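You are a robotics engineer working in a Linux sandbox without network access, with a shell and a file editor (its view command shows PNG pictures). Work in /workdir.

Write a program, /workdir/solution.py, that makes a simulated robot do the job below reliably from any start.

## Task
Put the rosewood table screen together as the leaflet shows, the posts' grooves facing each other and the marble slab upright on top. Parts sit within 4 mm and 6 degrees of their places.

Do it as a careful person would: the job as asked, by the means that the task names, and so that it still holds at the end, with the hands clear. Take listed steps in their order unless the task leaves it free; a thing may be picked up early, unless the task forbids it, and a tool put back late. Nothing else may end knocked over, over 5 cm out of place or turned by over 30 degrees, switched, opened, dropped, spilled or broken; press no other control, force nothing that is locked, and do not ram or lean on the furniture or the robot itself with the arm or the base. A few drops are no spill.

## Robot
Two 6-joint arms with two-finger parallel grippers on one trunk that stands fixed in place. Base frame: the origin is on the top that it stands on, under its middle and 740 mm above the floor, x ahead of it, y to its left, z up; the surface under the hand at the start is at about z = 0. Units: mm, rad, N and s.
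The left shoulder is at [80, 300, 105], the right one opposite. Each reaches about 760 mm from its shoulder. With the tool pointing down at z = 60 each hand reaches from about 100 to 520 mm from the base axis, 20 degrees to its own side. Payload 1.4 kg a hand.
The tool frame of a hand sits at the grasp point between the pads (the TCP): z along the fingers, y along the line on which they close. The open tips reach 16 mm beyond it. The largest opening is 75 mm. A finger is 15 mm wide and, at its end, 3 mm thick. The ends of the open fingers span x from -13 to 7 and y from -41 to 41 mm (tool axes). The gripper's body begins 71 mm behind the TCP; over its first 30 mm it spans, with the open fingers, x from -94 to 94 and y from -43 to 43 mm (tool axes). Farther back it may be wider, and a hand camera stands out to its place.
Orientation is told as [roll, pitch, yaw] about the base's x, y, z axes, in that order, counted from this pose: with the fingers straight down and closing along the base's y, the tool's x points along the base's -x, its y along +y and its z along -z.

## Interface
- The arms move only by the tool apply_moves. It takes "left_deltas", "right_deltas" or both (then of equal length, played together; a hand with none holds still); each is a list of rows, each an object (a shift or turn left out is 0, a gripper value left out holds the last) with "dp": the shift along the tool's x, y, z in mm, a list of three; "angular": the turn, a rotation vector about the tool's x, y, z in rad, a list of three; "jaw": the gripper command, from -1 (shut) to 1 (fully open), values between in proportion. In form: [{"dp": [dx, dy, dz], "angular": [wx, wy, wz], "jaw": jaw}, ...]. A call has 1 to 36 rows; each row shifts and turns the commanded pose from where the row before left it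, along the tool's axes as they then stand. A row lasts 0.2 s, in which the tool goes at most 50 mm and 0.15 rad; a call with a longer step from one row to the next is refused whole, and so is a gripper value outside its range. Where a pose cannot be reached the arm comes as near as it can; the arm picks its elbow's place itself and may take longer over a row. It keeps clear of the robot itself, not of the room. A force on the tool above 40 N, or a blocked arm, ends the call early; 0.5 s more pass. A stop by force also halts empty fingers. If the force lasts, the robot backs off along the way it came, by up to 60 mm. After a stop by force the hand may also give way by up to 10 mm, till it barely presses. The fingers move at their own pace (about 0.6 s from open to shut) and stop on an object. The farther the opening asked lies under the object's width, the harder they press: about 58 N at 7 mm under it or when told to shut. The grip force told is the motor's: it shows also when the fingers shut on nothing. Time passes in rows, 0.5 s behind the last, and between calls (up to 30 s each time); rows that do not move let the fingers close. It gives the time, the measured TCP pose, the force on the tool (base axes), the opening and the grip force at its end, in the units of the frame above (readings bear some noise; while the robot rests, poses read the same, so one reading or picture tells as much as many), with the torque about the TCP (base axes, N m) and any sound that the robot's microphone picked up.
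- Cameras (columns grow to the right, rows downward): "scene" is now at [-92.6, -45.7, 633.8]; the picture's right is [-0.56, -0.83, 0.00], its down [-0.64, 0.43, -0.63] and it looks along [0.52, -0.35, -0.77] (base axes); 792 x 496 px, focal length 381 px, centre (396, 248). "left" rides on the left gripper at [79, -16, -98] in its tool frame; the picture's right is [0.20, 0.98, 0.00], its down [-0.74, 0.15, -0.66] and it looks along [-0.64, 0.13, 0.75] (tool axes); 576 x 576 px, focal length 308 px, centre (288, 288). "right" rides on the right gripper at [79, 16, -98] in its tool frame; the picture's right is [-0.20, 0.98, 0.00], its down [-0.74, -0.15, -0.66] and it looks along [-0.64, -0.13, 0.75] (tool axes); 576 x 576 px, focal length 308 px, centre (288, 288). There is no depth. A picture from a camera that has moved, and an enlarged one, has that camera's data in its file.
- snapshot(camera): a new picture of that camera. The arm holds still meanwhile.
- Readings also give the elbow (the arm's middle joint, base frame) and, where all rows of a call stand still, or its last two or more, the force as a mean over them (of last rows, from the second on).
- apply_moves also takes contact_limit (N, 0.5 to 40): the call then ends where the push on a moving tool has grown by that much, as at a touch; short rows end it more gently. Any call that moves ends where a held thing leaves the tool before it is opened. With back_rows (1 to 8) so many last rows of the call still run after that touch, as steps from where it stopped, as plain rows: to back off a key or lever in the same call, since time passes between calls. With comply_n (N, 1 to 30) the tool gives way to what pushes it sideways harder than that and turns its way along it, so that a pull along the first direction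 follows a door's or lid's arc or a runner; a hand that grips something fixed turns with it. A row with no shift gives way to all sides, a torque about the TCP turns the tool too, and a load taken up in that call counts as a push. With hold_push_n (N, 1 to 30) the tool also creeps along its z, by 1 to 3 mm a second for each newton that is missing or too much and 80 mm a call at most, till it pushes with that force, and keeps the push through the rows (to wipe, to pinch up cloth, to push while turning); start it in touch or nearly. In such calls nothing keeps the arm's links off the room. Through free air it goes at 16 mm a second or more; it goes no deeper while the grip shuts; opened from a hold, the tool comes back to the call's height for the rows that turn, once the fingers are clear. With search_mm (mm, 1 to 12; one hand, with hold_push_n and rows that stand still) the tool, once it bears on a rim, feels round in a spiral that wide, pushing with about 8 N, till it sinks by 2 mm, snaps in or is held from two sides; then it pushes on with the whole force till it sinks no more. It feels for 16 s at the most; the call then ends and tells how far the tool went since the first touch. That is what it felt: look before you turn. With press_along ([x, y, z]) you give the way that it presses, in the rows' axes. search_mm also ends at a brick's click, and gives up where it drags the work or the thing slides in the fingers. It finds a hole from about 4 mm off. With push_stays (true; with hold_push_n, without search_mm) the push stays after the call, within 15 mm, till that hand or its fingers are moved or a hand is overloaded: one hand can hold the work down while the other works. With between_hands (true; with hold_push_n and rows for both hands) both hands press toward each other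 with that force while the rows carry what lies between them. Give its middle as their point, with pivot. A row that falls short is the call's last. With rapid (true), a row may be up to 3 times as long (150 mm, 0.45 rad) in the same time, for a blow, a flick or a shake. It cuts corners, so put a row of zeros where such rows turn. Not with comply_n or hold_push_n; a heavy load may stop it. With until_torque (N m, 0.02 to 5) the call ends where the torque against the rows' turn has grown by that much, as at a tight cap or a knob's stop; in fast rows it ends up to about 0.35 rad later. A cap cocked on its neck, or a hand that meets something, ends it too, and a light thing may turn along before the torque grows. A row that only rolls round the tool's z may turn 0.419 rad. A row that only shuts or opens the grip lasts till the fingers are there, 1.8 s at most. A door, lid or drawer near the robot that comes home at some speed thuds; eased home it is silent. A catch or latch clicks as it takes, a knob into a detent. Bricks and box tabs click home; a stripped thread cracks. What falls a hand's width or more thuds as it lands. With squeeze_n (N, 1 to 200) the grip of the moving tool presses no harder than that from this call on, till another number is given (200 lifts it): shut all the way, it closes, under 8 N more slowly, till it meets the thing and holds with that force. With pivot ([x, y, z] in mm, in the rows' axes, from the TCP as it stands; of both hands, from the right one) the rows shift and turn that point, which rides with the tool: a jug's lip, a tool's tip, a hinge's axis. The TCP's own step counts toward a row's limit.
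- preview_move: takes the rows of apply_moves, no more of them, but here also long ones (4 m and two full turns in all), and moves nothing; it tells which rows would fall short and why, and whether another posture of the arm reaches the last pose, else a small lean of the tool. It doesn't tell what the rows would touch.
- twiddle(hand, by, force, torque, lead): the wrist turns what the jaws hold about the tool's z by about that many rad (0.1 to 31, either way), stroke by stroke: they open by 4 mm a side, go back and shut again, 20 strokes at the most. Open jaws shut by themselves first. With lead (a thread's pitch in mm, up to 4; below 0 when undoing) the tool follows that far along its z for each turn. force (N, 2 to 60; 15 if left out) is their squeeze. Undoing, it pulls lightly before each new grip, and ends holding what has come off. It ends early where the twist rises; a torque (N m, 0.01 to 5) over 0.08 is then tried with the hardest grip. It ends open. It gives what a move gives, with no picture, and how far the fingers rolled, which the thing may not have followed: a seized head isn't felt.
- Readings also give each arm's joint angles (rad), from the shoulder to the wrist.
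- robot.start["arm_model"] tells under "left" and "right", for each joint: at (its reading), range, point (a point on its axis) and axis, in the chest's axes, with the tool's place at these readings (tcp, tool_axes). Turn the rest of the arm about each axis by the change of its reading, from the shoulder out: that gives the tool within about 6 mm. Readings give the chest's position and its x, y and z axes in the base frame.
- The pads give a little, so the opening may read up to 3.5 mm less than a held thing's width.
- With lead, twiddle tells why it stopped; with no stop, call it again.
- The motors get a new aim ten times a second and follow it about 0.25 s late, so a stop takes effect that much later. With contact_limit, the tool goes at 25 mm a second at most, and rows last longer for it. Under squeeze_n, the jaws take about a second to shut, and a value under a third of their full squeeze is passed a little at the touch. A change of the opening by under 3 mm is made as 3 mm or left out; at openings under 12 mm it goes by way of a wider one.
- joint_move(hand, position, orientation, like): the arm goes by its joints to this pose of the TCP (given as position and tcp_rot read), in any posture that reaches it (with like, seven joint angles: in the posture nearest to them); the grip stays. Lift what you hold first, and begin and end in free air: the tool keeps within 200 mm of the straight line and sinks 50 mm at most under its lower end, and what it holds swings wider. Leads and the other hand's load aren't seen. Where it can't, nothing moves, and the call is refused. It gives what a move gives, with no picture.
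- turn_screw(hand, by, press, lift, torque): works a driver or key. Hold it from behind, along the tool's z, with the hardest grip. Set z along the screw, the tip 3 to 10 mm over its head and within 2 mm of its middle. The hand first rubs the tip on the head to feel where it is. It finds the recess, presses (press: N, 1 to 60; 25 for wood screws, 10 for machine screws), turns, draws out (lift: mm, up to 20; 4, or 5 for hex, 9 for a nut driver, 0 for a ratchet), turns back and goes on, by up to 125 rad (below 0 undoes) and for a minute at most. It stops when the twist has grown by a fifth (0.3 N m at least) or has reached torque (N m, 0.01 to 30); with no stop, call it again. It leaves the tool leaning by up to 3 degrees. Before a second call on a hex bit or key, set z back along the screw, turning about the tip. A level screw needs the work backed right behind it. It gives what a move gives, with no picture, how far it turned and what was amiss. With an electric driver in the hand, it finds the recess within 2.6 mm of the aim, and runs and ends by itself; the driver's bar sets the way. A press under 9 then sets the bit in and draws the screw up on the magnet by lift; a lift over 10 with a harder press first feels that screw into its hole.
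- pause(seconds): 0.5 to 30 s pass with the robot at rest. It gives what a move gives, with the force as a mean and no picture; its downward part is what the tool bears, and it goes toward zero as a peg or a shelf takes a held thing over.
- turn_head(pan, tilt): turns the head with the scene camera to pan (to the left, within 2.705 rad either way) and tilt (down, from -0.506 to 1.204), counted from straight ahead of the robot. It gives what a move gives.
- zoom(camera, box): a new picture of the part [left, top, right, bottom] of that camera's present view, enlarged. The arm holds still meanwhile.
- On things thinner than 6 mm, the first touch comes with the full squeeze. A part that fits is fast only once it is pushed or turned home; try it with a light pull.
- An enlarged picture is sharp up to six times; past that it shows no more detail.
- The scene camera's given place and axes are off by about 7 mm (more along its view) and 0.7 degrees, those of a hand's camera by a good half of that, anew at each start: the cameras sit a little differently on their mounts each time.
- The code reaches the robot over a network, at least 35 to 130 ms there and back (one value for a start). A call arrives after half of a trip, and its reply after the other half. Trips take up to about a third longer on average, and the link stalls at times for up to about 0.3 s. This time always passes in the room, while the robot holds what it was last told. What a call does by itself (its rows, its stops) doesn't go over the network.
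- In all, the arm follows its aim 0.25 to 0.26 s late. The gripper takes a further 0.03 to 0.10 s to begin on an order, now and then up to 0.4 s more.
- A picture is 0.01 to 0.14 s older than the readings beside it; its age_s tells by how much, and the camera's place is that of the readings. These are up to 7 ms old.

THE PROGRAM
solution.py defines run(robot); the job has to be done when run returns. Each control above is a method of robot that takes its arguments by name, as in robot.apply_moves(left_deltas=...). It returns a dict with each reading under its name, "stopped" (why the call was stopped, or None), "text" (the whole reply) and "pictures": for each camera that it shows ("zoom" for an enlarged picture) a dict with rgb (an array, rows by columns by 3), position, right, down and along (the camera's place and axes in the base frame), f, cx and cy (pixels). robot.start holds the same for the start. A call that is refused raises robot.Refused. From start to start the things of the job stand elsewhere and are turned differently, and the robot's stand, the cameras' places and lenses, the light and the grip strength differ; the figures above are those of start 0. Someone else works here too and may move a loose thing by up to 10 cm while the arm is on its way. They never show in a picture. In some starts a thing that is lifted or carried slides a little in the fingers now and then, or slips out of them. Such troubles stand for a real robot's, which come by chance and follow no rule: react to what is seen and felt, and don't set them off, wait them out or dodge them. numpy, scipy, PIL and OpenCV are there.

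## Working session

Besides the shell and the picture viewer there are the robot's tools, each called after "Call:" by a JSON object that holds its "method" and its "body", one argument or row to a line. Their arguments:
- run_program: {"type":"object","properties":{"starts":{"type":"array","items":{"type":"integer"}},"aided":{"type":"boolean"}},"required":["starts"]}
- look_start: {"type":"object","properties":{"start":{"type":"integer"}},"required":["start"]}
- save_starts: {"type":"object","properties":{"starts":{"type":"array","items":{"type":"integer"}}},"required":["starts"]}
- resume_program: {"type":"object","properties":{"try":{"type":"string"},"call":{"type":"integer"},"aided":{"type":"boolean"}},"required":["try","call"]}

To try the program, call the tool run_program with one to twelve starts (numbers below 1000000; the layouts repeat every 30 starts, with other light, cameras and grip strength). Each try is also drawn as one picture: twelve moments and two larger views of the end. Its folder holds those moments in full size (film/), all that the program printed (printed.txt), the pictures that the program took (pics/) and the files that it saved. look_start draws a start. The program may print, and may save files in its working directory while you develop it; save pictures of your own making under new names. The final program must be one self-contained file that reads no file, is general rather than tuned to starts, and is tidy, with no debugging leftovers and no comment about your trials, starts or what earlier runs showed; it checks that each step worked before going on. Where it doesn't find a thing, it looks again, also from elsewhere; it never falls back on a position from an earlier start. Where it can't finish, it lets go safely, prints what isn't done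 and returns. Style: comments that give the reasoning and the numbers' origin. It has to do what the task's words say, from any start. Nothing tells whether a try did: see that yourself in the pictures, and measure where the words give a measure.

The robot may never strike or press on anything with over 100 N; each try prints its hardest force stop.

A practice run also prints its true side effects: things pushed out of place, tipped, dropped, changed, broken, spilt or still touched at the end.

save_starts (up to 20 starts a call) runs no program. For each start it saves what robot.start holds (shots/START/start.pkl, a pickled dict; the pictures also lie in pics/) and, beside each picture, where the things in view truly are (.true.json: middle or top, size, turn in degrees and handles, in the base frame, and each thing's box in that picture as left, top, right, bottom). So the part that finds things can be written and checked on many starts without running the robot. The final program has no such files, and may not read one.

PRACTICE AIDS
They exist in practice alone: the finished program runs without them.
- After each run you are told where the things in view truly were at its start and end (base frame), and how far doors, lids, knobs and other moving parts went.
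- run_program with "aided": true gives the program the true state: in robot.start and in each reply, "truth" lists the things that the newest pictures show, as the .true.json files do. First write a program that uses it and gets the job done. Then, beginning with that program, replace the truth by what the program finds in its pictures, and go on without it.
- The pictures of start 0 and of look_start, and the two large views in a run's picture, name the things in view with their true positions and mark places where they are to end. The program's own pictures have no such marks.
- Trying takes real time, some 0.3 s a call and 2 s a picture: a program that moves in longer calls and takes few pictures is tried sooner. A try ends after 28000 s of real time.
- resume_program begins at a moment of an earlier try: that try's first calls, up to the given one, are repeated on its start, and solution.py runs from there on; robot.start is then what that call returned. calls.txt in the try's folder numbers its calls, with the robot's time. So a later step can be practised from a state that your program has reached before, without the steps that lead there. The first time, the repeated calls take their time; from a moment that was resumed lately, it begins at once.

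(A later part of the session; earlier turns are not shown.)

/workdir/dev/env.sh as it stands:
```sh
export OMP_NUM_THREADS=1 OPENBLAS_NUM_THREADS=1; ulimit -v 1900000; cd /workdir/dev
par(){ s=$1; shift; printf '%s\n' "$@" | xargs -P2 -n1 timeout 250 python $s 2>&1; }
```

Call:
{"method": "run_program", "body": {
  "starts": [33,40,41,57,45,47]
}}

```text
start 33: the program ran to its end; ended at 818 s after 526 calls; force stops 0; side effects: none; picture: runs/026_start33/film.png
truly, at the start (base frame, mm): screen stand middle [277.0, 34.0, 14.0], turned -122.0 degrees; grooved post middle [159.0, -185.0, 9.0], turned 122.0 degrees; grooved post middle [256.0, -196.0, 9.0], turned 91.0 degrees; carved bracket middle [266.0, 318.0, 46.0], turned -171.0 degrees; carved bracket middle [272.0, 278.0, 46.0], turned -171.0 degrees; carved bracket middle [279.0, 239.0, 46.0], turned -171.0 degrees; carved bracket middle [285.0, 200.0, 46.0], turned -171.0 degrees; carved panel middle [323.0, 266.0, 25.0], turned -81.0 degrees; cross rail middle [348.0, -186.0, 8.0], turned 62.0 degrees; marble slab middle [368.0, 274.0, 89.0], turned -81.0 degrees; slotted holder middle [319.0, 266.0, 11.0], turned -81.0 degrees; small block middle [338.0, 460.0, 11.0], turned -76.0 degrees; leaflet middle [545.0, 31.0, 133.0], turned -82.0 degrees; small block middle [188.0, 489.0, 11.0], turned -102.0 degrees; small block middle [256.0, 557.0, 11.0], turned -87.0 degrees; large cap block middle [363.0, 610.0, 18.0], turned -82.0 degrees
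truly, at the end (base frame, mm): screen stand middle [252.0, 3.0, 14.0], turned -87.0 degrees; grooved post middle [255.0, -75.0, 82.0], turned 92.0 degrees; grooved post middle [248.0, 82.0, 82.0], turned -87.0 degrees; carved bracket middle [277.0, 82.0, 53.0], turned 1.0 degrees; carved bracket middle [284.0, -73.0, 53.0], turned 3.0 degrees; carved bracket middle [219.0, 80.0, 53.0], turned -177.0 degrees; carved bracket middle [226.0, -76.0, 53.0], turned -178.0 degrees; carved panel middle [252.0, 4.0, 47.0], turned -88.0 degrees; cross rail middle [252.0, 3.0, 74.0], turned 93.0 degrees; marble slab middle [252.0, 5.0, 164.0], turned -87.0 degrees; slotted holder middle [320.0, 266.0, 11.0], turned -81.0 degrees; leaflet middle [545.0, 31.0, 133.0], turned -82.0 degrees
c526 The screen is put together.
sdr> sdr> p1r* p2r p2r* b1l b1l* b2l b3l> b3r b4l> b4l pll rlr sbr
end calls 526 pics 135 real 779s sim 816s

start 40: the program ran to its end; ended at 992 s after 614 calls; force stops 0; side effects: none; picture: runs/026_start40/film.png
truly, at the start (base frame, mm): screen stand middle [274.0, -70.0, 14.0], turned -143.0 degrees; grooved post middle [154.0, -277.0, 9.0], turned 82.0 degrees; grooved post middle [254.0, -309.0, 9.0], turned 113.0 degrees; carved bracket middle [245.0, 257.0, 46.0], turned 152.0 degrees; carved bracket middle [226.0, 222.0, 46.0], turned 152.0 degrees; carved bracket middle [207.0, 187.0, 46.0], turned 152.0 degrees; carved bracket middle [188.0, 152.0, 46.0], turned 152.0 degrees; carved panel middle [259.0, 182.0, 25.0], turned -118.0 degrees; cross rail middle [15.0, -136.0, 8.0], turned 9.0 degrees; marble slab middle [300.0, 160.0, 89.0], turned -118.0 degrees; small block middle [338.0, 360.0, 11.0], turned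 -76.0 degrees; small block middle [328.0, 425.0, 11.0], turned 10.0 degrees; small block middle [256.0, 389.0, 11.0], turned -99.0 degrees; slotted holder middle [256.0, 184.0, 11.0], turned -118.0 degrees; leaflet middle [543.0, -117.0, 133.0], turned -84.0 degrees; large cap block middle [363.0, 510.0, 18.0], turned -82.0 degrees
truly, at the end (base frame, mm): screen stand middle [240.0, -43.0, 14.0], turned -83.0 degrees; grooved post middle [249.0, -121.0, 82.0], turned 96.0 degrees; grooved post middle [231.0, 34.0, 82.0], turned -83.0 degrees; carved bracket middle [278.0, -117.0, 53.0], turned 7.0 degrees; carved bracket middle [202.0, 31.0, 53.0], turned -174.0 degrees; carved bracket middle [220.0, -124.0, 53.0], turned -173.0 degrees; carved panel middle [240.0, -43.0, 47.0], turned -84.0 degrees; cross rail middle [15.0, -136.0, 8.0], turned 9.0 degrees; marble slab middle [301.0, 160.0, 89.0], turned -118.0 degrees; small block middle [338.0, 360.0, 11.0], turned -76.0 degrees; small block middle [256.0, 389.0, 11.0], turned -99.0 degrees; slotted holder middle [257.0, 183.0, 11.0], turned -118.0 degrees; small block middle [328.0, 425.0, 11.0], turned 10.0 degrees; small block middle [188.0, 389.0, 11.0], turned -102.0 degrees; small block middle [256.0, 457.0, 11.0], turned -87.0 degrees; small block middle [188.0, 457.0, 11.0], turned 5.0 degrees
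c454 The bracket3 does not go home.
c601 Trouble: no way is found to go on.
c608 Trouble: no way is found to go on.
c611 Trouble: no way is found to go on.
c614 Trouble: no way is found to go on.
EXC SystemError('max troubles')
sdr> sdr> p1r p1r p2r> p2r** p2r b1l> b1l> b1r b2l> b2l** b3l> b3r*********************** b4l> b4l pll None None None None
end calls 614 pics 165 real 942s sim 984s

start 41: the program ran to its end; ended at 915 s after 549 calls; force stops 0; side effects: none; picture: runs/026_start41/film.png
truly, at the start (base frame, mm): screen stand middle [231.0, 22.0, 14.0], turned 23.0 degrees; grooved post middle [154.0, -172.0, 9.0], turned 107.0 degrees; grooved post middle [229.0, -203.0, 9.0], turned 95.0 degrees; carved bracket middle [254.0, 298.0, 46.0], turned -167.0 degrees; carved bracket middle [263.0, 259.0, 46.0], turned -167.0 degrees; carved bracket middle [272.0, 220.0, 46.0], turned -167.0 degrees; carved bracket middle [281.0, 181.0, 46.0], turned -167.0 degrees; carved panel middle [314.0, 251.0, 25.0], turned -77.0 degrees; cross rail middle [322.0, -226.0, 8.0], turned -113.0 degrees; marble slab middle [359.0, 261.0, 89.0], turned -77.0 degrees; slotted holder middle [310.0, 250.0, 11.0], turned -77.0 degrees; leaflet middle [507.0, -96.0, 133.0], turned -99.0 degrees; small block middle [338.0, 460.0, 11.0], turned -76.0 degrees; small block middle [188.0, 489.0, 11.0], turned -102.0 degrees; small block middle [256.0, 557.0, 11.0], turned -87.0 degrees; large cap block middle [363.0, 610.0, 18.0], turned -82.0 degrees
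truly, at the end (base frame, mm): screen stand middle [279.0, -1.0, 14.0], turned 2.0 degrees; grooved post middle [357.0, 2.0, 82.0], turned -178.0 degrees; grooved post middle [201.0, -4.0, 82.0], turned 2.0 degrees; carved bracket middle [203.0, -33.0, 53.0], turned -88.0 degrees; carved bracket middle [358.0, -27.0, 53.0], turned -89.0 degrees; carved bracket middle [356.0, 31.0, 53.0], turned 93.0 degrees; carved bracket middle [200.0, 25.0, 53.0], turned 92.0 degrees; carved panel middle [279.0, -1.0, 47.0], turned 2.0 degrees; cross rail middle [279.0, -1.0, 74.0], turned -178.0 degrees; marble slab middle [280.0, -1.0, 164.0], turned -178.0 degrees; slotted holder middle [311.0, 250.0, 11.0], turned -77.0 degrees; small block middle [338.0, 460.0, 11.0], turned -76.0 degrees; leaflet middle [507.0, -96.0, 133.0], turned -99.0 degrees; small block middle [256.0, 489.0, 11.0], turned -99.0 degrees; small block middle [188.0, 489.0, 11.0], turned -102.0 degrees; small block middle [328.0, 525.0, 11.0], turned 10.0 degrees
c549 The screen is put together.
sdr> sdr> p1r p2r** p2r* b1l b1l******* b2l* b3l> b3r* b4l> b4r* pll rlr sbr
end calls 549 pics 138 real 889s sim 912s

start 57: the simulator could not run this start; take another

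start 45: the program ran to its end; ended at 644 s after 413 calls; force stops 0; side effects: none; picture: runs/026_start45/film.png
truly, at the start (base frame, mm): screen stand middle [98.0, -145.0, 14.0], turned -15.0 degrees; grooved post middle [172.0, -324.0, 9.0], turned 92.0 degrees; grooved post middle [299.0, -407.0, 9.0], turned 72.0 degrees; carved bracket middle [102.0, 104.0, 46.0], turned -165.0 degrees; carved bracket middle [113.0, 65.0, 46.0], turned -165.0 degrees; carved bracket middle [123.0, 26.0, 46.0], turned -165.0 degrees; carved bracket middle [133.0, -12.0, 46.0], turned -165.0 degrees; carved panel middle [164.0, 58.0, 25.0], turned -75.0 degrees; cross rail middle [300.0, -141.0, 8.0], turned -69.0 degrees; marble slab middle [209.0, 70.0, 89.0], turned -75.0 degrees; small block middle [338.0, 260.0, 11.0], turned -76.0 degrees; small block middle [328.0, 325.0, 11.0], turned 10.0 degrees; large cap block middle [363.0, 410.0, 18.0], turned -82.0 degrees; leaflet middle [538.0, -214.0, 133.0], turned -92.0 degrees; small block middle [256.0, 289.0, 11.0], turned -99.0 degrees; small block middle [256.0, 357.0, 11.0], turned -87.0 degrees
truly, at the end (base frame, mm): screen stand middle [298.0, -138.0, 14.0], turned 6.0 degrees; grooved post middle [376.0, -130.0, 82.0], turned -174.0 degrees; grooved post middle [221.0, -147.0, 82.0], turned 6.0 degrees; carved bracket middle [102.0, 104.0, 46.0], turned -165.0 degrees; carved bracket middle [113.0, 65.0, 46.0], turned -165.0 degrees; carved bracket middle [123.0, 26.0, 46.0], turned -165.0 degrees; carved bracket middle [224.0, -176.0, 53.0], turned -83.0 degrees; carved panel middle [164.0, 58.0, 25.0], turned -75.0 degrees; cross rail middle [310.0, -38.0, 8.0], turned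 61.0 degrees; marble slab middle [209.0, 70.0, 89.0], turned -75.0 degrees; leaflet middle [538.0, -214.0, 133.0], turned -92.0 degrees; small block middle [188.0, 289.0, 11.0], turned -102.0 degrees; small block middle [188.0, 357.0, 11.0], turned 5.0 degrees; small block middle [188.0, 425.0, 11.0], turned -83.0 degrees
c74 Trouble: the stand is not where it was.
c130 Trouble: the grip on the post2 is 0 mm wide.
c383 Trouble: the left arm finds no free way.
c386 Trouble: the left arm finds no free way.
c389 Trouble: the left arm finds no free way.
c392 Trouble: the left arm finds no free way.
c395 Trouble: the left arm finds no free way.
c398 Trouble: the left arm finds no free way.
c401 Trouble: the left arm finds no free way.
c404 Trouble: the left arm finds no free way.
c407 Trouble: the left arm finds no free way.
c410 Trouble: the left arm finds no free way.
c413 Trouble: the left arm finds no free way.
c413 Not done: bracket2, bracket3, bracket4, panel, rail, slab.
rlr> rlr> sdr> sdr> p2r p2r* p2r p1r p1r** b1l> b1l> b1r b2l>
end calls 413 pics 112 real 592s sim 644s

start 47: the program ran to its end; ended at 850 s after 563 calls; force stops 0; side effects: none; picture: runs/026_start47/film.png
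truly, at the start (base frame, mm): screen stand middle [252.0, -267.0, 14.0], turned -5.0 degrees; grooved post middle [209.0, -461.0, 9.0], turned 70.0 degrees; grooved post middle [288.0, -456.0, 9.0], turned 91.0 degrees; carved bracket middle [101.0, -17.0, 46.0], turned -156.0 degrees; carved bracket middle [117.0, -54.0, 46.0], turned -156.0 degrees; carved bracket middle [133.0, -90.0, 46.0], turned -156.0 degrees; carved bracket middle [149.0, -127.0, 46.0], turned -156.0 degrees; carved panel middle [169.0, -53.0, 25.0], turned -66.0 degrees; cross rail middle [444.0, -474.0, 8.0], turned -22.0 degrees; marble slab middle [211.0, -34.0, 89.0], turned -66.0 degrees; small block middle [378.0, 275.0, 11.0], turned 10.0 degrees; large cap block middle [413.0, 360.0, 18.0], turned -82.0 degrees; small block middle [388.0, 210.0, 11.0], turned -76.0 degrees; small block middle [306.0, 307.0, 11.0], turned -87.0 degrees; leaflet middle [504.0, -139.0, 133.0], turned -95.0 degrees; small block middle [306.0, 239.0, 11.0], turned -99.0 degrees
truly, at the end (base frame, mm): screen stand middle [351.0, -389.0, 14.0], turned -65.0 degrees; grooved post middle [384.0, -457.0, 100.0], turned 118.0 degrees; grooved post middle [318.0, -319.0, 82.0], turned -65.0 degrees; carved bracket middle [101.0, -17.0, 46.0], turned -156.0 degrees; carved bracket middle [292.0, -331.0, 53.0], turned -155.0 degrees; carved bracket middle [133.0, -91.0, 46.0], turned -156.0 degrees; carved bracket middle [358.0, -472.0, 53.0], turned -155.0 degrees; carved panel middle [169.0, -53.0, 25.0], turned -66.0 degrees; cross rail middle [432.0, -518.0, 8.0], turned 15.0 degrees; marble slab middle [211.0, -34.0, 89.0], turned -66.0 degrees; leaflet middle [504.0, -139.0, 133.0], turned -95.0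 degrees; slotted holder middle [166.0, -54.0, 11.0], turned -66.0 degrees; small block middle [238.0, 239.0, 11.0], turned -102.0 degrees; small block middle [238.0, 307.0, 11.0], turned 5.0 degrees; small block middle [238.0, 375.0, 11.0], turned -83.0 degrees
c58 Trouble: the right arm was stopped in row 10 (right hand): the held thing left the tool; the commanded pose is now the measured one.
c209 Trouble: the right arm was stopped in row 6 (right hand): the held thing left the tool; the commanded pose is now the measured one.
c378 The bracket2 does not go home.
c398 Trouble: a pose is out of reach of the right arm.
c419 The bracket2 does not go home.
c419 Trouble: the bracket2 can be put nowhere.
c536 Trouble: the left arm finds no free way.
c539 Trouble: the left arm finds no free way.
c542 Trouble: the left arm finds no free way.
c545 Trouble: the left arm finds no free way.
c548 Trouble: the left arm finds no free way.
c551 Trouble: the left arm finds no free way.
c554 Trouble: the left arm finds no free way.
c557 Trouble: the left arm finds no free way.
c560 Trouble: the left arm finds no free way.
c563 Trouble: the left arm finds no free way.
c563 Not done: bracket1, bracket2, panel, rail, slab.
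sdr> rlr> rlr> sdr> p2r p1r p1r** p1r* b1r* b2r******** b3r> b3r b4l> b4l>
end calls 563 pics 176 real 817s sim 850s
```

View /workdir/runs/026_start45/film.png

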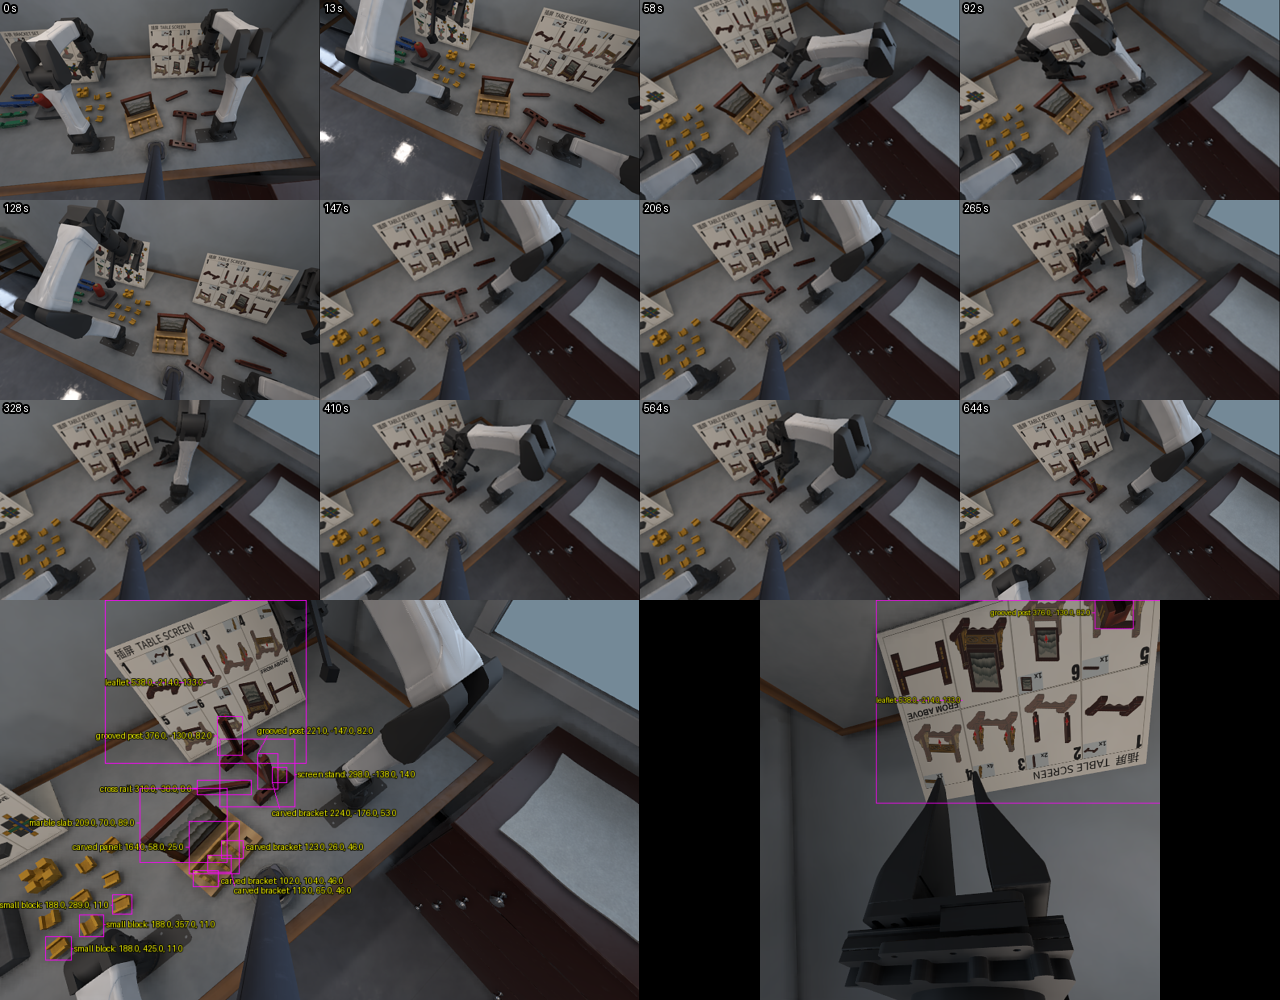

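```bash
cd /workdir/src; cat g_plan.py
```

```text
# ---------------------------------------------------------------------------------------------
# Where an arm has room
# ---------------------------------------------------------------------------------------------

TIGHT = 2.5            # least clearance of a hand that creeps, guided by a close look
ROOMY = 18.0           # clearance on the way: a moving arm trails its aim and cuts corners
SLACK_NOW, SLACK_LATER = 0.07, 0.13    # rad to spare in the joints, now and for later steps
WALL = 3000.0
DETOURS = np.array([(0, 0, 40), (0, 0, 90), (0, 0, 150), (60, 0, 40), (-60, 0, 40), (0, 60, 40), (0, -60, 40),
                    (40, 90, 120), (40, -90, 120)])    # shifts of the hand that may lead round an obstacle


def prisms_of(bodies):
    """Outline from above and height of each solid."""
    solids = [apply(pose, solid) for body, pose in bodies for solid in body.solids]
    return [(cv2.convexHull(solid[:, :2].astype(np.float32))[:, 0], solid[:, 2].max()) for solid in solids]


def bodies_of(scene, without=()):
    return [(shape_of(name), pose) for name, pose in scene.items() if name not in without]


def open_skin(side, grasp):
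    return hand_skin(side, grasp.opening)


def laden_skin(side, grasp, name):
    return np.vstack([hand_skin(side, grasp.width), apply(inverse(grasp.pose), shape_of(name).skin)])


class Space:
    """Obstacles as a relief with 1 mm cells.  Nothing here overhangs, so up is always free.

    `terraces` are nested outlines with the height that is to be kept inside them; outside the
    first there is wall.  `arm` is the linkage that is to move among the obstacles.
    """

    def __init__(self, prisms, terraces=(), arm=None):
        self.prisms, self.terraces, self.arm = sorted(prisms, key=lambda prism: prism[1]), terraces, arm
        outlines = np.vstack([outline for outline, _ in terraces or prisms])
        self.origin = outlines.min(0) - 45
        self.size = (outlines.max(0) + 45 - self.origin).astype(int)
        self.reliefs = {}

    def relief(self, margin):
        """Heights in tenths of a millimetre, grown by the margin."""
        if margin not in self.reliefs:
            heights = np.full(self.size[::-1], 10 * (WALL if self.terraces else -WALL), np.int16)
            for outline, top in self.terraces:
                cv2.fillConvexPoly(heights, (outline - self.origin).astype(np.int32), 10 * (top + margin))
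            for outline, top in self.prisms:
                outline = np.round((outline - self.origin) * 8).astype(np.int32)
                cv2.fillConvexPoly(heights, outline, 10 * float(top + margin), shift=3)
                cv2.polylines(heights, [outline], True, 10 * float(top + margin), int(2 * margin), shift=3)
            self.reliefs[margin] = heights
        return self.reliefs[margin]

    def clear(self, points, margin, table=True):
        """Whether all points (along the last axis but one) keep the margin, also from the table."""
        x = np.clip(points[..., 0] + (0.5 - self.origin[0]), 0, self.size[0] - 1).astype(int)
        y = np.clip(points[..., 1] + (0.5 - self.origin[1]), 0, self.size[1] - 1).astype(int)
        heights = self.relief(margin)[y, x] / 10
        return (points[..., 2] > (np.maximum(heights, margin) if table else heights)).all(-1)

    def tightness(self, side, grasp, hand):
        """Cost of how near the hand, shut or open, comes to anything."""
        skin = apply(hand, np.vstack([hand_skin(side, grasp.width), open_skin(side, grasp)]))
        cost = np.inf
        for margin, then in ((TIGHT, 3.0), (4.0, 1.0), (6.5, 0.0)):
            if skin[:, 2].min() < TIGHT or not self.clear(skin, margin, table=False):
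                break
            cost = then
        return cost

    def fits(self, q, skin, margin, table=True):
        """Whether the arm, with these points on its tool, is in reach and clear, for each row of q."""
        good = slack(q) > 0.03
        links = self.arm.links(q[good])
        arm = np.concatenate([apply(links[link], LINKS[link].skin[::3]) for link in (2, 3)], 1)
        good[good] = self.clear(apply(links[-1], skin), margin, table) & self.clear(arm, max(margin, ROOMY))
        return good

    def strain(self, hands, rise, least):
        """Cost of reaching each of these tool poses and of rising from it; infinite if impossible."""
        spare = np.minimum(*(slack(self.arm.joints(shift(z=z) @ hands)) for z in (0, rise)))
        far = np.linalg.norm(hands[..., :2, 3] - self.arm.base[:2, 3], axis=-1)
        # Far out the arm is softer and less exact.  Keeping to one arm saves getting to know the other.
        cost = 20 * np.maximum(0.28 - spare, 0) + np.maximum(far - 420, 0) / 80 + 0.5 * (self.arm.side == 'left')
        return np.where(spare > least, cost, np.inf)

    def reach(self, grasp, poses, rise, least, margin):
        """Cost of holding a part at each of many poses; the check of the clearance is coarse."""
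        hands = poses @ grasp.pose
        cost = self.strain(hands, rise, least)
        good = np.isfinite(cost)
        skin = open_skin(self.arm.side, grasp)[::17]
        good[good] = self.fits(self.arm.joints(hands[good]), skin, margin, table=False)
        return np.where(good, cost + grasp.cost, np.inf)

    def way_out(self, hand, skin):
        """Shifts to the corners of a way from a tight spot into free air, or None."""
        way = self.straight_way(hand, skin)
        if way is not None:
            return way[None]
        if self.fits(self.arm.joints(shift(z=[4]) @ hand), skin, TIGHT - 0.5)[0]:
            for rise in (40 * UP, 64 * UP):
                way = self.straight_way(shift(*rise) @ hand, skin)
                if way is not None:
                    return np.array([rise, rise + way])
        return None

    def straight_way(self, hand, skin):
        """The shift along a short straight way into free air, or None."""
        # The fingers close along a level line, and slide off a part at right angles to it.
        level = apply(turn(Z, np.array([0, 4, 1, 3, 5, 7, 2, 6]) * np.pi / 4), np.cross(hand[None, :3, 1], UP))[:, 0]
        ways = [UP] + [unit(way + rise * UP) for rise in (1.5, 0.5, 0) for way in level]
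        found = []
        for way in ways:
            steps = np.arange(1, 45)[:, None] * 4.0 * way
            q = self.arm.joints(shift(*steps.T) @ hand)
            for k in range(1, min([len(steps)] + [end for end, _ in found]), 2):
                if slack(q[k]) < 0.05 or not self.fits(q[k - 1:k + 1], skin, TIGHT - 0.5).all():
                    break
                if self.fits(q[k:k + 1], skin, ROOMY + 2)[0]:
                    found.append((k - 8, steps[k]))    # a later way has to be 30 mm shorter to win
                    break
        return found[-1][1] if found else None

    def route(self, start, goal, skin, margin):
        """Joint angles of the corners of the shortest free way through some likely postures, or None."""
        ends = np.array([start, goal])
        aside = self.arm.joints(shift(*DETOURS.T)[:, None] @ self.arm.tool(ends)).reshape(-1, 6)
        reared = [q + share * (np.r_[q[0], PARKED[1:4], q[4:]] - q) for q in ends for share in (0.35, 0.7, 1)]
        lifted = [q - [0, shoulder, elbow, 0, 0, 0] for q in ends
                  for shoulder, elbow in ((0.15, 0), (0.3, 0), (0.5, 0), (0.3, -0.1), (0.6, -0.15), (0, 0.2))]
        nodes = np.vstack([aside, reared, lifted, *(np.r_[q[0], PARKED[1:]] for q in ends)])
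        nodes = np.vstack([ends, nodes[self.fits(nodes, skin, margin) & (slack(nodes) > 0.05)]])
        lengths = np.linalg.norm((nodes[:, None] - nodes) * [1, 1, 1, 0.6, 0.5, 0.3], axis=2) + 0.1

        @functools.cache
        def free(i, j):
            way = self.arm.between(nodes[i], nodes[j], 12)
            return all(self.fits(way[k::4], skin, margin).all() for k in (2, 0, 1, 3))

        # Checking a leg is slow, so only those of the shortest way are checked, and struck out.
        while (onward := dijkstra(lengths, indices=1, return_predecessors=True)[1])[0] >= 0:
            path = [0]
            while path[-1] != 1:
                path.append(onward[path[-1]])
            blocked = next((leg for leg in zip(path, path[1:]) if not free(*leg)), None)
            if blocked is None:
                return list(nodes[path[1:]])
            lengths[blocked] = lengths[blocked[::-1]] = np.inf
        return None


def grown(points, margin):
    """Outline from above of the points, with a margin round it."""
    ring = margin * np.array([[np.cos(a), np.sin(a)] for a in np.arange(16) * np.pi / 8])
    return cv2.convexHull((points[:, None, :2] + ring).reshape(-1, 2).astype(np.float32))[:, 0]


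def inside(outline, points):
    normals = (np.roll(outline, -1, 0) - outline)[:, ::-1] * [-1, 1]
    return (points[..., :2] @ normals.T >= (outline * normals).sum(1)).all(-1)


class Room:
    """What is not part of the job: the robot's fixed parts, the resting arm, other kits and walls."""

    def __init__(self, belief, parked, first_reach):
        self.belief, self.parked, self.first_reach = belief, parked, first_reach
        self.known = np.zeros((0, 3))
        self.limits = self.top = self.terraces = None

    def widen(self, scene):
        """Table and room are convex, so all is safe that lies between things known to be safe."""
        middle = np.mean([pose[:3, 3] for name, pose in scene.items() if kind_of(name) != 'leaflet'], 0)
        for name, pose in scene.items():
            if kind_of(name) != 'leaflet':
                self.known = np.vstack([self.known, apply(pose, shape_of(name).corners)])
            elif abs(inverse(pose)[0] @ [*middle, 1]) < 340:    # not the leaflet of the next kit
                self.known = np.vstack([self.known, apply(pose, box((-210, 210), [0], [0]))])
        # The robot stands on the table, too.  The things lie well inside the table's rim.
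        feet = np.clip(self.known, [30, -300, 0], [30, 300, 0])
        points = np.vstack([self.known, feet])
        self.top = grown(points, 45)
        self.limits = grown(np.vstack([grown(points, 170), grown(self.first_reach, 30)]), 0)
        # Beyond this kit's place stands another: small blocks nearby, a column farther off.
        self.terraces = [(self.limits, 150.0), (grown(points, 170), 40.0), (self.top, -WALL)]

    def spots(self, step):
        """A grid of poses on the table, within good reach of an arm."""
        places = np.mgrid[100:560:step, -640:640:step].reshape(2, -1).T
        away = np.min([np.linalg.norm(places - arm.base[:2, 3], axis=1) for arm in NOMINAL.values()], 0)
        places = places[inside(self.top, places) & (away < 440)]
        return (shift(*places.T)[:, None] @ turn(Z, np.arange(0, 360, 15) * DEG)).reshape(-1, 4, 4)

    def space(self, side, bodies):
        """The space for this arm, or for a thing on the table (side None)."""
        resting = [piece for other in SIDES if side not in (None, other)
                   for piece in self.belief.linkage(other).bodies(self.parked[other], WIDEST)]
        return Space(prisms_of(bodies + resting + self.belief.fixed_bodies()), self.terraces,
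                     side and self.belief.linkage(side))


# ---------------------------------------------------------------------------------------------
# Planning.  Costs are on one scale, on which an extra pick and place is ten.
# ---------------------------------------------------------------------------------------------

HOVER = 8.0            # height over the mouth of a seat at which a part is lined up
LIFT_OUT = SLOT_DEPTH + HOVER
EXTRA_MOVE = 10.0
# Degrees by which the hand may lean sideways, as the pads will square the part up: away from the
# slab, which stands right beside the panel, or toward a part at the limit of its reach.
LEANS = {'panel': (0, 5, -5, 7, -7, 9, -9)}
OUT_OF_REACH = 35.0    # a seat for which the stand will have to be dragged, with its parts in it

# One pick and place.  `hand` is the tool's pose at the pick and `goal` the part's at the end, both
# in the base frame; the part is let go `drop` above the goal, which lies in `seat`, if in any.
# `ways` lead into free air: from the pick, from the lifted part, from the entry and from the goal.
Move = namedtuple('Move', 'name side grasp hand goal seat drop ways', defaults=[None])
NO_MOVE = (np.inf, None)


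def entry_of(name, pose, seated):
    """Where a part waits before it goes down to this pose; a bracket also keeps off its post."""
    kind = kind_of(name)
    if not seated:
        return shift(z=LIFT_OUT) @ pose
    return shift(z=TRAVEL[kind] + HOVER) @ pose @ shift(x=-4.0 * (kind == 'bracket'))


def frame_of(seats):
    """The stand with parts in these seats, in its own frame."""
    return Space(prisms_of(bodies_of({'stand': np.eye(4), **{seat: SEATS[seat] for seat in seats}})))


def free_ways(*ends):
    """The ways into free air from these (space, pose of the hand, skin); None if one is blocked."""
    ways = []
    for space, hand, skin in ends:
        ways.append(space.way_out(hand, skin))
        if ways[-1] is None:
            return None
    return ways


def cheapest(options):
    """Tuples that begin with a cost: the finite ones, cheapest first."""
    return sorted((option for option in options if np.isfinite(option[0])), key=lambda option: option[0])


class Planner:
    """Finds the next move for one state of the work.

    `scene` has the poses of all things; `standing` tells which part stands in which seat, and
    `filled` which of these seats are done (a post may stand in its mortise but face wrongly).
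    A way to hold a thing is a `key`, (side, number of the grasp); `failed` lists the
    (name, side, grasp) that have led to trouble.
    """

    def __init__(self, room, scene, standing, filled, failed):
        self.room, self.scene, self.standing, self.filled, self.failed = room, scene, standing, filled, failed
        self.assembly = frozenset(['stand', *standing.values()])
        self.low = frozenset(name for name in scene if kind_of(name) in ('post', 'rail')) - self.assembly
        self.spaces, self.known_picks, self.known_ways = {}, {}, {}
        self.to_fill = sorted((seat for seat in SEATS if seat not in filled), key=lambda seat: seat not in standing)
        # The leaflet's order is kept, but the seats of one kind may be filled in any order.
        self.next_seats = [seat for seat in self.to_fill if kind_of(seat) == kind_of(self.to_fill[0])]
        if self.to_fill[0] in standing:
            del self.next_seats[1:]

    def moved(self, name, goal):
        """The planner for the same state with one thing elsewhere."""
        change, family = goal @ inverse(self.scene[name]), self.assembly if name == 'stand' else [name]
        scene = {other: change @ pose if other in family else pose for other, pose in self.scene.items()}
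        return Planner(self.room, scene, self.standing, self.filled, self.failed)

    def space(self, side, without=frozenset()):
        if (side, without) not in self.spaces:
< truncated lines 282-315 >
...lf, name):
        """How a thing can be set down on the table for a new grip; None if it cannot."""
        kind, pose = kind_of(name), self.scene[name]
        if kind not in RESTS or name in self.standing.values():
            return None
        # A post stays on the side it lies on: the fingers cannot get under it to roll it.
        return shift(*-(pose @ [*shape_of(name).centre, 1])[:2]) @ pose if kind == 'post' else RESTS[kind][0]

    def table_keys(self, name):
        """The ways to hold a thing that keep the hand off the table when it rests there."""
        rest = self.rest_of(name)
        return [(side, number) for side in SIDES for number, grasp in enumerate(GRASPS[kind_of(name)])
                if rest is not None and apply(rest @ grasp.pose, open_skin(side, grasp))[:, 2].min() > TIGHT]

    def beginnings(self, name, gone):
        """{key: rough cost} of getting a thing into the hand, at once or with a new grip."""
        costs = {key: cost for key, (cost, _) in self.picks(name, gone).items()}
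        extra = EXTRA_MOVE * (2.0 if kind_of(name) == 'bracket' else 1.2)    # a standing bracket may topple
        return {**{key: extra + min(costs.values(), default=np.inf) for key in self.table_keys(name)}, **costs}

    def holds(self, seat, pose, present, stands, keys, least):
        """{key: (cost for each pose of the stand, drop)} for holding a part at a pose on the stand."""
        kind, frame, found = kind_of(seat), frame_of(present), {}
        for side, number in keys:
            grasp, space = GRASPS[kind][number], self.space(side, self.assembly | self.gone_by(seat) | self.low)
            # Between the posts the hand cannot always follow a panel or rail right down.
            for drop in range(0, 37 if kind in ('panel', 'rail') else 1, 4) if grasp.square else ():
                end = shift(z=drop) @ pose
                tight = frame.tightness(side, grasp, end @ grasp.pose)
                if np.isfinite(tight):
                    cost = space.reach(grasp, stands @ end, TRAVEL[kind] + HOVER + 14 - drop, least, 100 * least)
                    found[side, number] = cost + tight + drop / 6, drop
                    break
        return found

    def endings(self, seat, present, stands, keys, least):
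        """Options (cost for each pose of the stand, key, pose on the stand, drop) for a seat."""
        kind = kind_of(seat)
        poses = [(SEATS[seat] @ symmetry, 0.0) for symmetry in SYMMETRIES[kind]]
        if kind == 'post' and seat not in self.standing:
            # A hand that has raised a post is on its groove's side, where the other post may be.
            # The tenon is square, so the post can be set in facing away and turned afterwards.
            tops = [(side, n) for side in SIDES for n, grasp in enumerate(GRASPS[kind]) if grasp.pose[2, 3] > 105]
            right = self.holds(seat, SEATS[seat], present, stands, tops, least)
            for wrong in SEATS[seat] @ turn(Z, np.array([90, -90, 180]) * DEG):
                twists = [cost + right[key][0] for key, (cost, _) in
                          self.holds(seat, wrong, present, stands, right, least).items()]
                if twists:
                    poses.append((wrong, EXTRA_MOVE + np.min(twists, 0)))
        return [(cost + extra, key, pose, drop) for pose, extra in poses
                for key, (cost, drop) in self.holds(seat, pose, present, stands, keys, least).items()]

    def ways_out(self, name, key):
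        """The ways into free air from a pick, for the open hand and the laden one; None if blocked."""
        if (name, key) not in self.known_ways:
            side, grasp, hand = key[0], GRASPS[kind_of(name)][key[1]], self.picks(name)[key][1]
            lifted = entry_of(name, hand @ inverse(grasp.pose), name in self.standing.values()) @ grasp.pose
            self.known_ways[name, key] = free_ways(
                (self.space(side), hand, open_skin(side, grasp)),
                (self.space(side, frozenset([name])), lifted, laden_skin(side, grasp, name)))
        return self.known_ways[name, key]

    def takeable(self, name, options, count):
        """The first few options (cost, key, ...) whose picks have a way out."""
        return itertools.islice((option for option in options if self.ways_out(name, option[1])), count)

    def first_passable(self, name, options, seat, helps=bool):
        """(cost, move) for the cheapest of the options (cost, key, goal, drop) that has free ways."""
        for cost, key, goal, drop in self.takeable(name, cheapest(options), 16):
            side, grasp, hand = key[0], GRASPS[kind_of(name)][key[1]], self.picks(name)[key][1]
            during, laden = self.space(side, frozenset([name])), laden_skin(side, grasp, name)
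            after = self.room.space(side, bodies_of({**self.scene, name: goal}))
            entry = entry_of(name, goal, bool(seat)) @ grasp.pose
            ways_in = free_ways((during, entry, laden),
                                (after, shift(z=drop) @ goal @ grasp.pose, open_skin(side, grasp)))
            if ways_in:
                move = Move(name, side, grasp, hand, goal, seat, drop, self.ways_out(name, key) + ways_in)
                lifted = entry_of(name, hand @ inverse(grasp.pose), name in self.standing.values()) @ grasp.pose
                start, end = (during.arm.joints(shift(*way[-1]) @ at) for way, at in zip(move.ways[1:3], (lifted, entry)))
                if during.route(start, end, laden[::5], 12.0) and helps(move):
                    return cost, move
        return NO_MOVE

    def is_free(self, name, poses, margin, without=frozenset()):
        """Whether the table is free for a thing at each of these poses."""
        skin = apply(poses, shape_of(name).skin[::5])
        return (self.space(None, without | {name}).clear(skin, margin, table=False)
                & inside(self.room.top, skin[:, ::5]).all(1))

    def at_table(self, name, key, poses):
        space = self.space(key[0], frozenset([name]))
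        return space.reach(GRASPS[kind_of(name)][key[1]], poses, LIFT_OUT + 12, SLACK_LATER, 14.0)

    def lay(self, name, poses, then, helps=bool):
        """(cost, move) that sets a thing down at one of the poses; `then` is what follows on each."""
        poses, then, options = poses[np.isfinite(then)], then[np.isfinite(then)], []
        keys = set(self.table_keys(name))
        picks = [(cost, key) for key, (cost, _) in self.picks(name).items() if key in keys]
        # Beside the best spot another good one is offered, as a spot may turn out to be walled in.
        random = np.random.default_rng(len(self.failed))
        for cost, key in picks if len(poses) else ():
            costs = cost + self.at_table(name, key, poses) + then
            other = (costs + random.uniform(0, 4, len(poses))).argmin()
            options += [(costs[k], key, poses[k], 0) for k in {costs.argmin(), other}]
        return self.first_passable(name, options, None, helps)

    def relay(self, name, worth, future, helps=bool):
        """(cost, move) that sets a thing down where it can be taken with a better grip.

        `worth` tells for each key what the rest costs; `future` is the planner for that time.
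        """
        wanted = cheapest((worth.get(key, np.inf), key) for key in self.table_keys(name))[:12]
        if not wanted:
            return NO_MOVE
        poses = self.room.spots(30) @ self.rest_of(name)
        poses = poses[self.is_free(name, poses, 25.0) & future.is_free(name, poses, 25.0)]
        then = np.min([cost + future.at_table(name, key, poses) for cost, key in wanted], 0)
        far = np.linalg.norm(poses[:, :3, 3] - self.scene[name][:3, 3], axis=1)
        return self.lay(name, poses, EXTRA_MOVE + then + far / 150, helps)

    def options_for(self, seat, present):
        """Options (cost, key, goal, drop) for a seat with the stand where it is, and the best for each key."""
        stand, names = self.scene['stand'], self.parts_for(seat)
        keys = {key for name in names for key in [*self.picks(name), *self.table_keys(name)]}
        options = cheapest((cost[0], key, stand @ pose, drop) for cost, key, pose, drop in
                           self.endings(seat, present, stand[None], sorted(keys), SLACK_NOW))
        return options, {key: cost for cost, key, _, _ in reversed(options)}

    def set_in(self, name, seat, options):
        """(cost, move) that takes a part straight to a seat by one of these options."""
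        picks = self.picks(name)
        return self.first_passable(name, [(picks[key][0] + cost, key, *more)
                                          for cost, key, *more in options if key in picks], seat)

    def part_move(self):
        """The best move that brings a next part toward its seat with the stand where it is, or None."""
        tasks, seats = [], self.next_seats
        if not self.standing:
            # The bare stand is the same after half a turn; the order of its two seats matters.
            seats = [seats[self.outlook(self.scene['stand'] @ BOTH_WAYS, SLACK_NOW + 0.02).argmin()]]
        for seat in seats:
            options, worth = self.options_for(seat, [other for other in self.standing if other != seat])
            tasks += [(options[0][0], name, seat, options, worth) for name in self.parts_for(seat) if options]
        best = NO_MOVE
        for least, name, seat, options, _ in cheapest(tasks):
            if least < best[0]:
                best = min(best, self.set_in(name, seat, options), key=lambda found: found[0])
        for least, name, seat, options, worth in cheapest(tasks):
            if least + 1.5 * EXTRA_MOVE < best[0]:
                cost, move = self.relay(name, worth, self,
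                                        lambda move: self.moved(name, move.goal).set_in(name, seat, options)[1])
                if cost + 0.5 * EXTRA_MOVE < best[0]:
                    return move
        return best[1]

    def outlook(self, stands, least):
        """Cost of the rest of the job for each pose of the stand."""
        total, can_go_on, present = 0, False, list(self.filled)
        for seat in self.to_fill:
            starts = [self.beginnings(name, self.gone_by(seat)) for name in self.parts_for(seat)]
            options = self.endings(seat, present, stands, sorted({key for start in starts for key in start}), least)
            # Any of the loose parts may be the one that is left for this seat.
            cost = np.mean([np.min([np.full(len(stands), OUT_OF_REACH)] + [start[key] + cost for cost, key, _, _ in options
                                                                          if key in start], 0) for start in starts], 0)
            total, present = total + cost, present + [seat]
            can_go_on |= (cost < OUT_OF_REACH) & (seat in self.next_seats[:4 if self.standing else 1])
        return np.where(can_go_on, total, np.inf)

    def better_places(self, go_on_here):
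        """Poses for the stand that are worth the move, their costs, and the things that lie there."""
        here, stands = self.scene['stand'], self.room.spots(20)
        stands = stands[self.is_free('stand', stands, 14.0, self.assembly | self.low)]
        skin = apply(stands, SHAPES['stand'].skin[::5])
        blocks = {name: ~Space(prisms_of([(shape_of(name), self.scene[name])])).clear(skin, 14.0, table=False)
                  for name in self.low}
        offsets = inverse(here) @ stands
        effort = np.linalg.norm(offsets[:, :2, 3], axis=1) / 100 + np.abs(np.arctan2(offsets[:, 1, 0], offsets[:, 0, 0]))
        costs = self.outlook(stands, SLACK_LATER) + EXTRA_MOVE * (1 + sum(blocks.values()))
        costs += effort * (4.0 if self.standing else 0.2)
        worthwhile = costs < (self.outlook(here @ BOTH_WAYS, SLACK_NOW + 0.02).min() if go_on_here else np.inf)
        order = np.argsort(costs)[:worthwhile.sum()]
        return stands[order], costs[order], [[name for name in blocks if blocks[name][k]] for k in order]

    def lift_stand(self, goal):
        """The first move that carries the bare stand to the goal, or None."""
        goals = goal @ BOTH_WAYS
        worth = {key: self.at_table('stand', key, goals).min() for key in self.table_keys('stand')}
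        return self.lay('stand', goals, np.zeros(2))[1] or self.relay(
            'stand', worth, self, lambda move: self.moved('stand', move.goal).lay('stand', goals, np.zeros(2))[1])[1]

    def drag_stand(self, goal):
        """The first of at most three moves that drag the stand with its parts to the goal, or None."""
        start, frame = self.scene['stand'], Space(prisms_of(bodies_of({seat: SEATS[seat] for seat in self.standing})))
        way = np.concatenate([start[None], straight(start, goal, 10, 0.05)])
        if not self.is_free('stand', way[2:], 4.0, self.assembly).all():
            return None
        legs = [(self.space(side, self.assembly).reach(grasp, way, 20.0, SLACK_NOW + 0.03, 8.0)
                 + frame.tightness(side, grasp, grasp.pose), side, grasp) for side in SIDES for grasp in DRAG_GRASPS]
        at, first = 0, None
        for _ in range(3):
            ends = [at + np.isinf(np.append(costs[at:], np.inf)).argmax() - 1 for costs, _, _ in legs]
            best = max(range(len(legs)), key=lambda k: (ends[k], -legs[k][0][at:ends[k] + 1].max(initial=0)))
            if ends[best] <= at:
                return None
            at, (_, side, grasp) = ends[best], legs[best]
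            first = first or Move('stand', side, grasp, start @ grasp.pose, way[at], None, 0)
            if at == len(way) - 1:
                ways = free_ways(*((state.space(first.side), state.scene['stand'] @ first.grasp.pose, open_skin(*first[1:3]))
                                   for state in (self, self.moved('stand', first.goal))))
                return ways and first._replace(ways=[ways[0], None, None, ways[1]])
        return None

    def next_move(self, may_move_stand):
        """The best move now, or None.  Once it bears a part the stand is moved only if it has to be."""
        move = self.part_move()
        if move and (self.standing or not may_move_stand):
            return move
        tried = []
        for goal, _, in_the_way in zip(*self.better_places(bool(move))):
            if len(tried) > 25:
                break
            if any(far < 25 and angle < 0.2 for far, angle in (gap(goal, other) for other in tried)):
                continue
            tried.append(goal)
            future = self.moved('stand', goal)
            if in_the_way:
                seat = next(seat for seat in self.to_fill if kind_of(seat) == kind_of(in_the_way[0]))
                first = self.relay(in_the_way[0], future.options_for(seat, list(self.filled))[1], future)[1]
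            else:
                first = self.drag_stand(goal) if self.standing else self.lift_stand(goal)
            if first and (in_the_way or future.part_move()):
                return first
        return move
```

```bash
cd /workdir/dev; . ./env.sh; cat lg; ./lg 26_start45 330 390 "fit|credit|at " | cut -c1-200 | tail -50; sed -n 280,317p ../src/g_plan.py
```

```text
#!/bin/bash
# lg RUN_START FROM TO [extra grep -v]
f=$(ls -d /workdir/runs/0*$1/log.txt | head -1)
grep -v -E "swing|\]   at |ways|learn miss${4:+|$4}" $f | awk -F'[][]' -v a=$2 -v b=$3 '$2+0>=a && $2+0<=b' | cut -c1-160 | sed -E 's/ +/ /g; s/\[ /[/g'
[330] line to [158.8 -70. 56.1] miss [-0.3 -0.2 1.3] F [0.3 -0.7 1.5] w 7.2
[330] settled [-0.2 -0.4 1.3] rot [0.2 -0.1 -0.2] F [0.3 -0.7 1.5]
[333] line to [158.8 -70. 56.1] miss [0.7 1.6 0.8] F [0.1 -0.5 1.2] w 7.2
[333] settled [0.9 1.6 0.8] rot [-0.1 -0.2 -0.2] F [0.1 -0.5 1.2]
[334] line to [158.8 -70. 45.6] miss [0.4 0. -2.4] F [0.1 -2. 4.8] w 7.2
[335] line to [158.4 -70. 48. ] miss [-0.6 -0.4 -0.4] F [0.4 -0.5 -0.9] w 7.2
[336] jaw 20 -> 20.4
[337] line to [158.4 -70. 68. ] miss [0.4 -1.5 -0.5] F [0.5 -0.5 -1.3] w 20.4
[338] line to [158.4 -70. 120. ] miss [-0.5 -1.5 -1.2] F [-1.1 2.3 -1.1] w 20.4
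[339] ## c339 518s plan(1s) bracket1:r -> bracket1 tilt 10 drop 0
[343] jaw 20 -> 20.2
[348] line to [164. -68.9 73.4] miss [0.9 0.4 0.1] F [0.7 0.7 1.2] w 20.2
[350] line to [164. -69.1 63.4] miss [1.7 -0.4 1. ] F [0. 1.6 2.5] w 20.2
[351] line to [164. -69.1 63.4] miss [-1.3 1. 0.1] F [-0.2 -0.1 0.8] w 20.2
[352] line to [164. -69.1 63.4] miss [-1.2 -0.8 -0.7] F [1.2 -0.1 1.3] w 20.2
[353] line to [164. -69.1 63.4] miss [1.4 0.6 0. ] F [1.5 0.6 1.3] w 20.2
[353] settled [1.4 0.6 0. ] rot [0.2 -0.1 0.1] F [1.5 0.6 1.3]
[354] line to [164. -69.1 51.4] miss [0.2 -0.1 -0.1] F [-0.4 -1.6 -0.4] w 20.2
[355] jaw 0.0 -> 7.2
[356] line to [164.2 -68.7 77.2] miss [-0. 0.3 0.8] F [-0.8 -0.1 -1.5] w 7.2
[357] line to [164.2 -68.7 85.2] miss [-0.2 1. 0.4] F [-0.7 0.2 -1.2] w 7.2
[364] line to [223.5 -174.4 92.8] miss [-0.5 0.2 -0.4] F [0.6 -0.6 0.7] w 7.2
[366] line to [223.1 -170.2 86.8] miss [-0.1 -1. -0.3] F [0.8 -1.1 1.1] w 7.2
[367] line to [223.1 -170.2 86.8] miss [-0.1 0.7 1.2] F [0.1 1.1 -0.7] w 7.2
[367] settled [0.4 0.8 1.2] rot [-0.4 0. -0.3] F [0.1 1.1 -0.7]
[370] line to [222.6 -170.6 86.8] miss [0.6 0.1 -1.3] F [-0.1 -0.2 0.6] w 7.2
[370] settled [0.4 0.1 -1.3] rot [0.3 0. -0.2] F [-0.1 -0.2 0.6]
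[371] line to [222.6 -170.6 73.3] miss [-0.6 1.5 -0.1] F [-0.5 2.1 1.9] w 7.2
[372] line to [222.6 -170.6 62.3] miss [0.1 0.9 -2.6] F [1.1 -1.7 5.7] w 7.2
[373] line to [222.6 -171.5 64.9] miss [-0.3 0. -1. ] F [1.4 -0.3 1.4] w 7.2
[374] jaw 20 -> 20.4
[375] line to [223.7 -182.5 81.6] miss [1.3 0.8 1. ] F [0.7 1.5 -0.1] w 20.4
[376] line to [225.8 -202.4 111.5] miss [0.4 0.3 0.9] F [0.2 1.1 -0.9] w 20.4
[377] ## c377 567s plan(1s) bracket2:l -> ([280.0, 110.0], 105) tilt 0 drop 0
[380] jaw 20 -> 20.4
[383] ## c383 Trouble: the left arm finds no free way.
[386] ## c386 Trouble: the left arm finds no free way.
[389] ## c389 Trouble: the left arm finds no free way.
    def space(self, side, without=frozenset()):
        if (side, without) not in self.spaces:
            self.spaces[side, without] = self.room.space(side, bodies_of(self.scene, without))
        return self.spaces[side, without]

    def parts_for(self, seat):
        if seat in self.standing:
            return [self.standing[seat]]
        return [name for name in self.scene if kind_of(name) == kind_of(seat) and name not in self.assembly]

    def gone_by(self, seat):
        """The things that will have left their present places by this seat's turn."""
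        return frozenset(name for name in self.scene if kind_of(name) in ORDER[:ORDER.index(kind_of(seat))])

    def picks(self, name, gone=frozenset()):
        """{key: (cost, tool pose)} for taking a thing from where it is."""
        if (name, gone) in self.known_picks:
            return self.known_picks[name, gone]
        found = self.known_picks[name, gone] = {}
        leans = np.array(LEANS.get(kind_of(name), [0]) if name not in self.assembly else [0])
        for side, (number, grasp) in itertools.product(SIDES, enumerate(GRASPS[kind_of(name)])):
            space, key = self.space(side, gone | {name}), (side, number)
            hand = self.scene[name] @ grasp.pose
            pads = shift(*(hand @ shift(z=10))[:3, 3]) @ turn(Z, np.arctan2(hand[1, 1], hand[0, 1]) - np.pi / 2)
            raised = shift(z=(grasp.opening / 2 + 4) * np.abs(leans) * DEG)    # the lower finger keeps its height
            hands = raised @ pads @ turn(X, leans * DEG) @ inverse(pads) @ hand
            costs = space.strain(hands, LIFT_OUT + 12, SLACK_NOW) + np.abs(leans) / 2
            costs += 4 * sum(tried[:2] == (name, side) and tried[2] is grasp for tried in self.failed)
            for cost, hand in cheapest(zip(costs, hands)):
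                if cost < found.get(key, NO_MOVE)[0]:
                    cost += space.tightness(side, grasp, hand)
                    if cost < found.get(key, NO_MOVE)[0]:
                        found[key] = cost, hand
        return found

    def rest_of(self, name):
        """How a thing can be set down on the table for a new grip; None if it cannot."""
        kind, pose = kind_of(name), self.scene[name]
```

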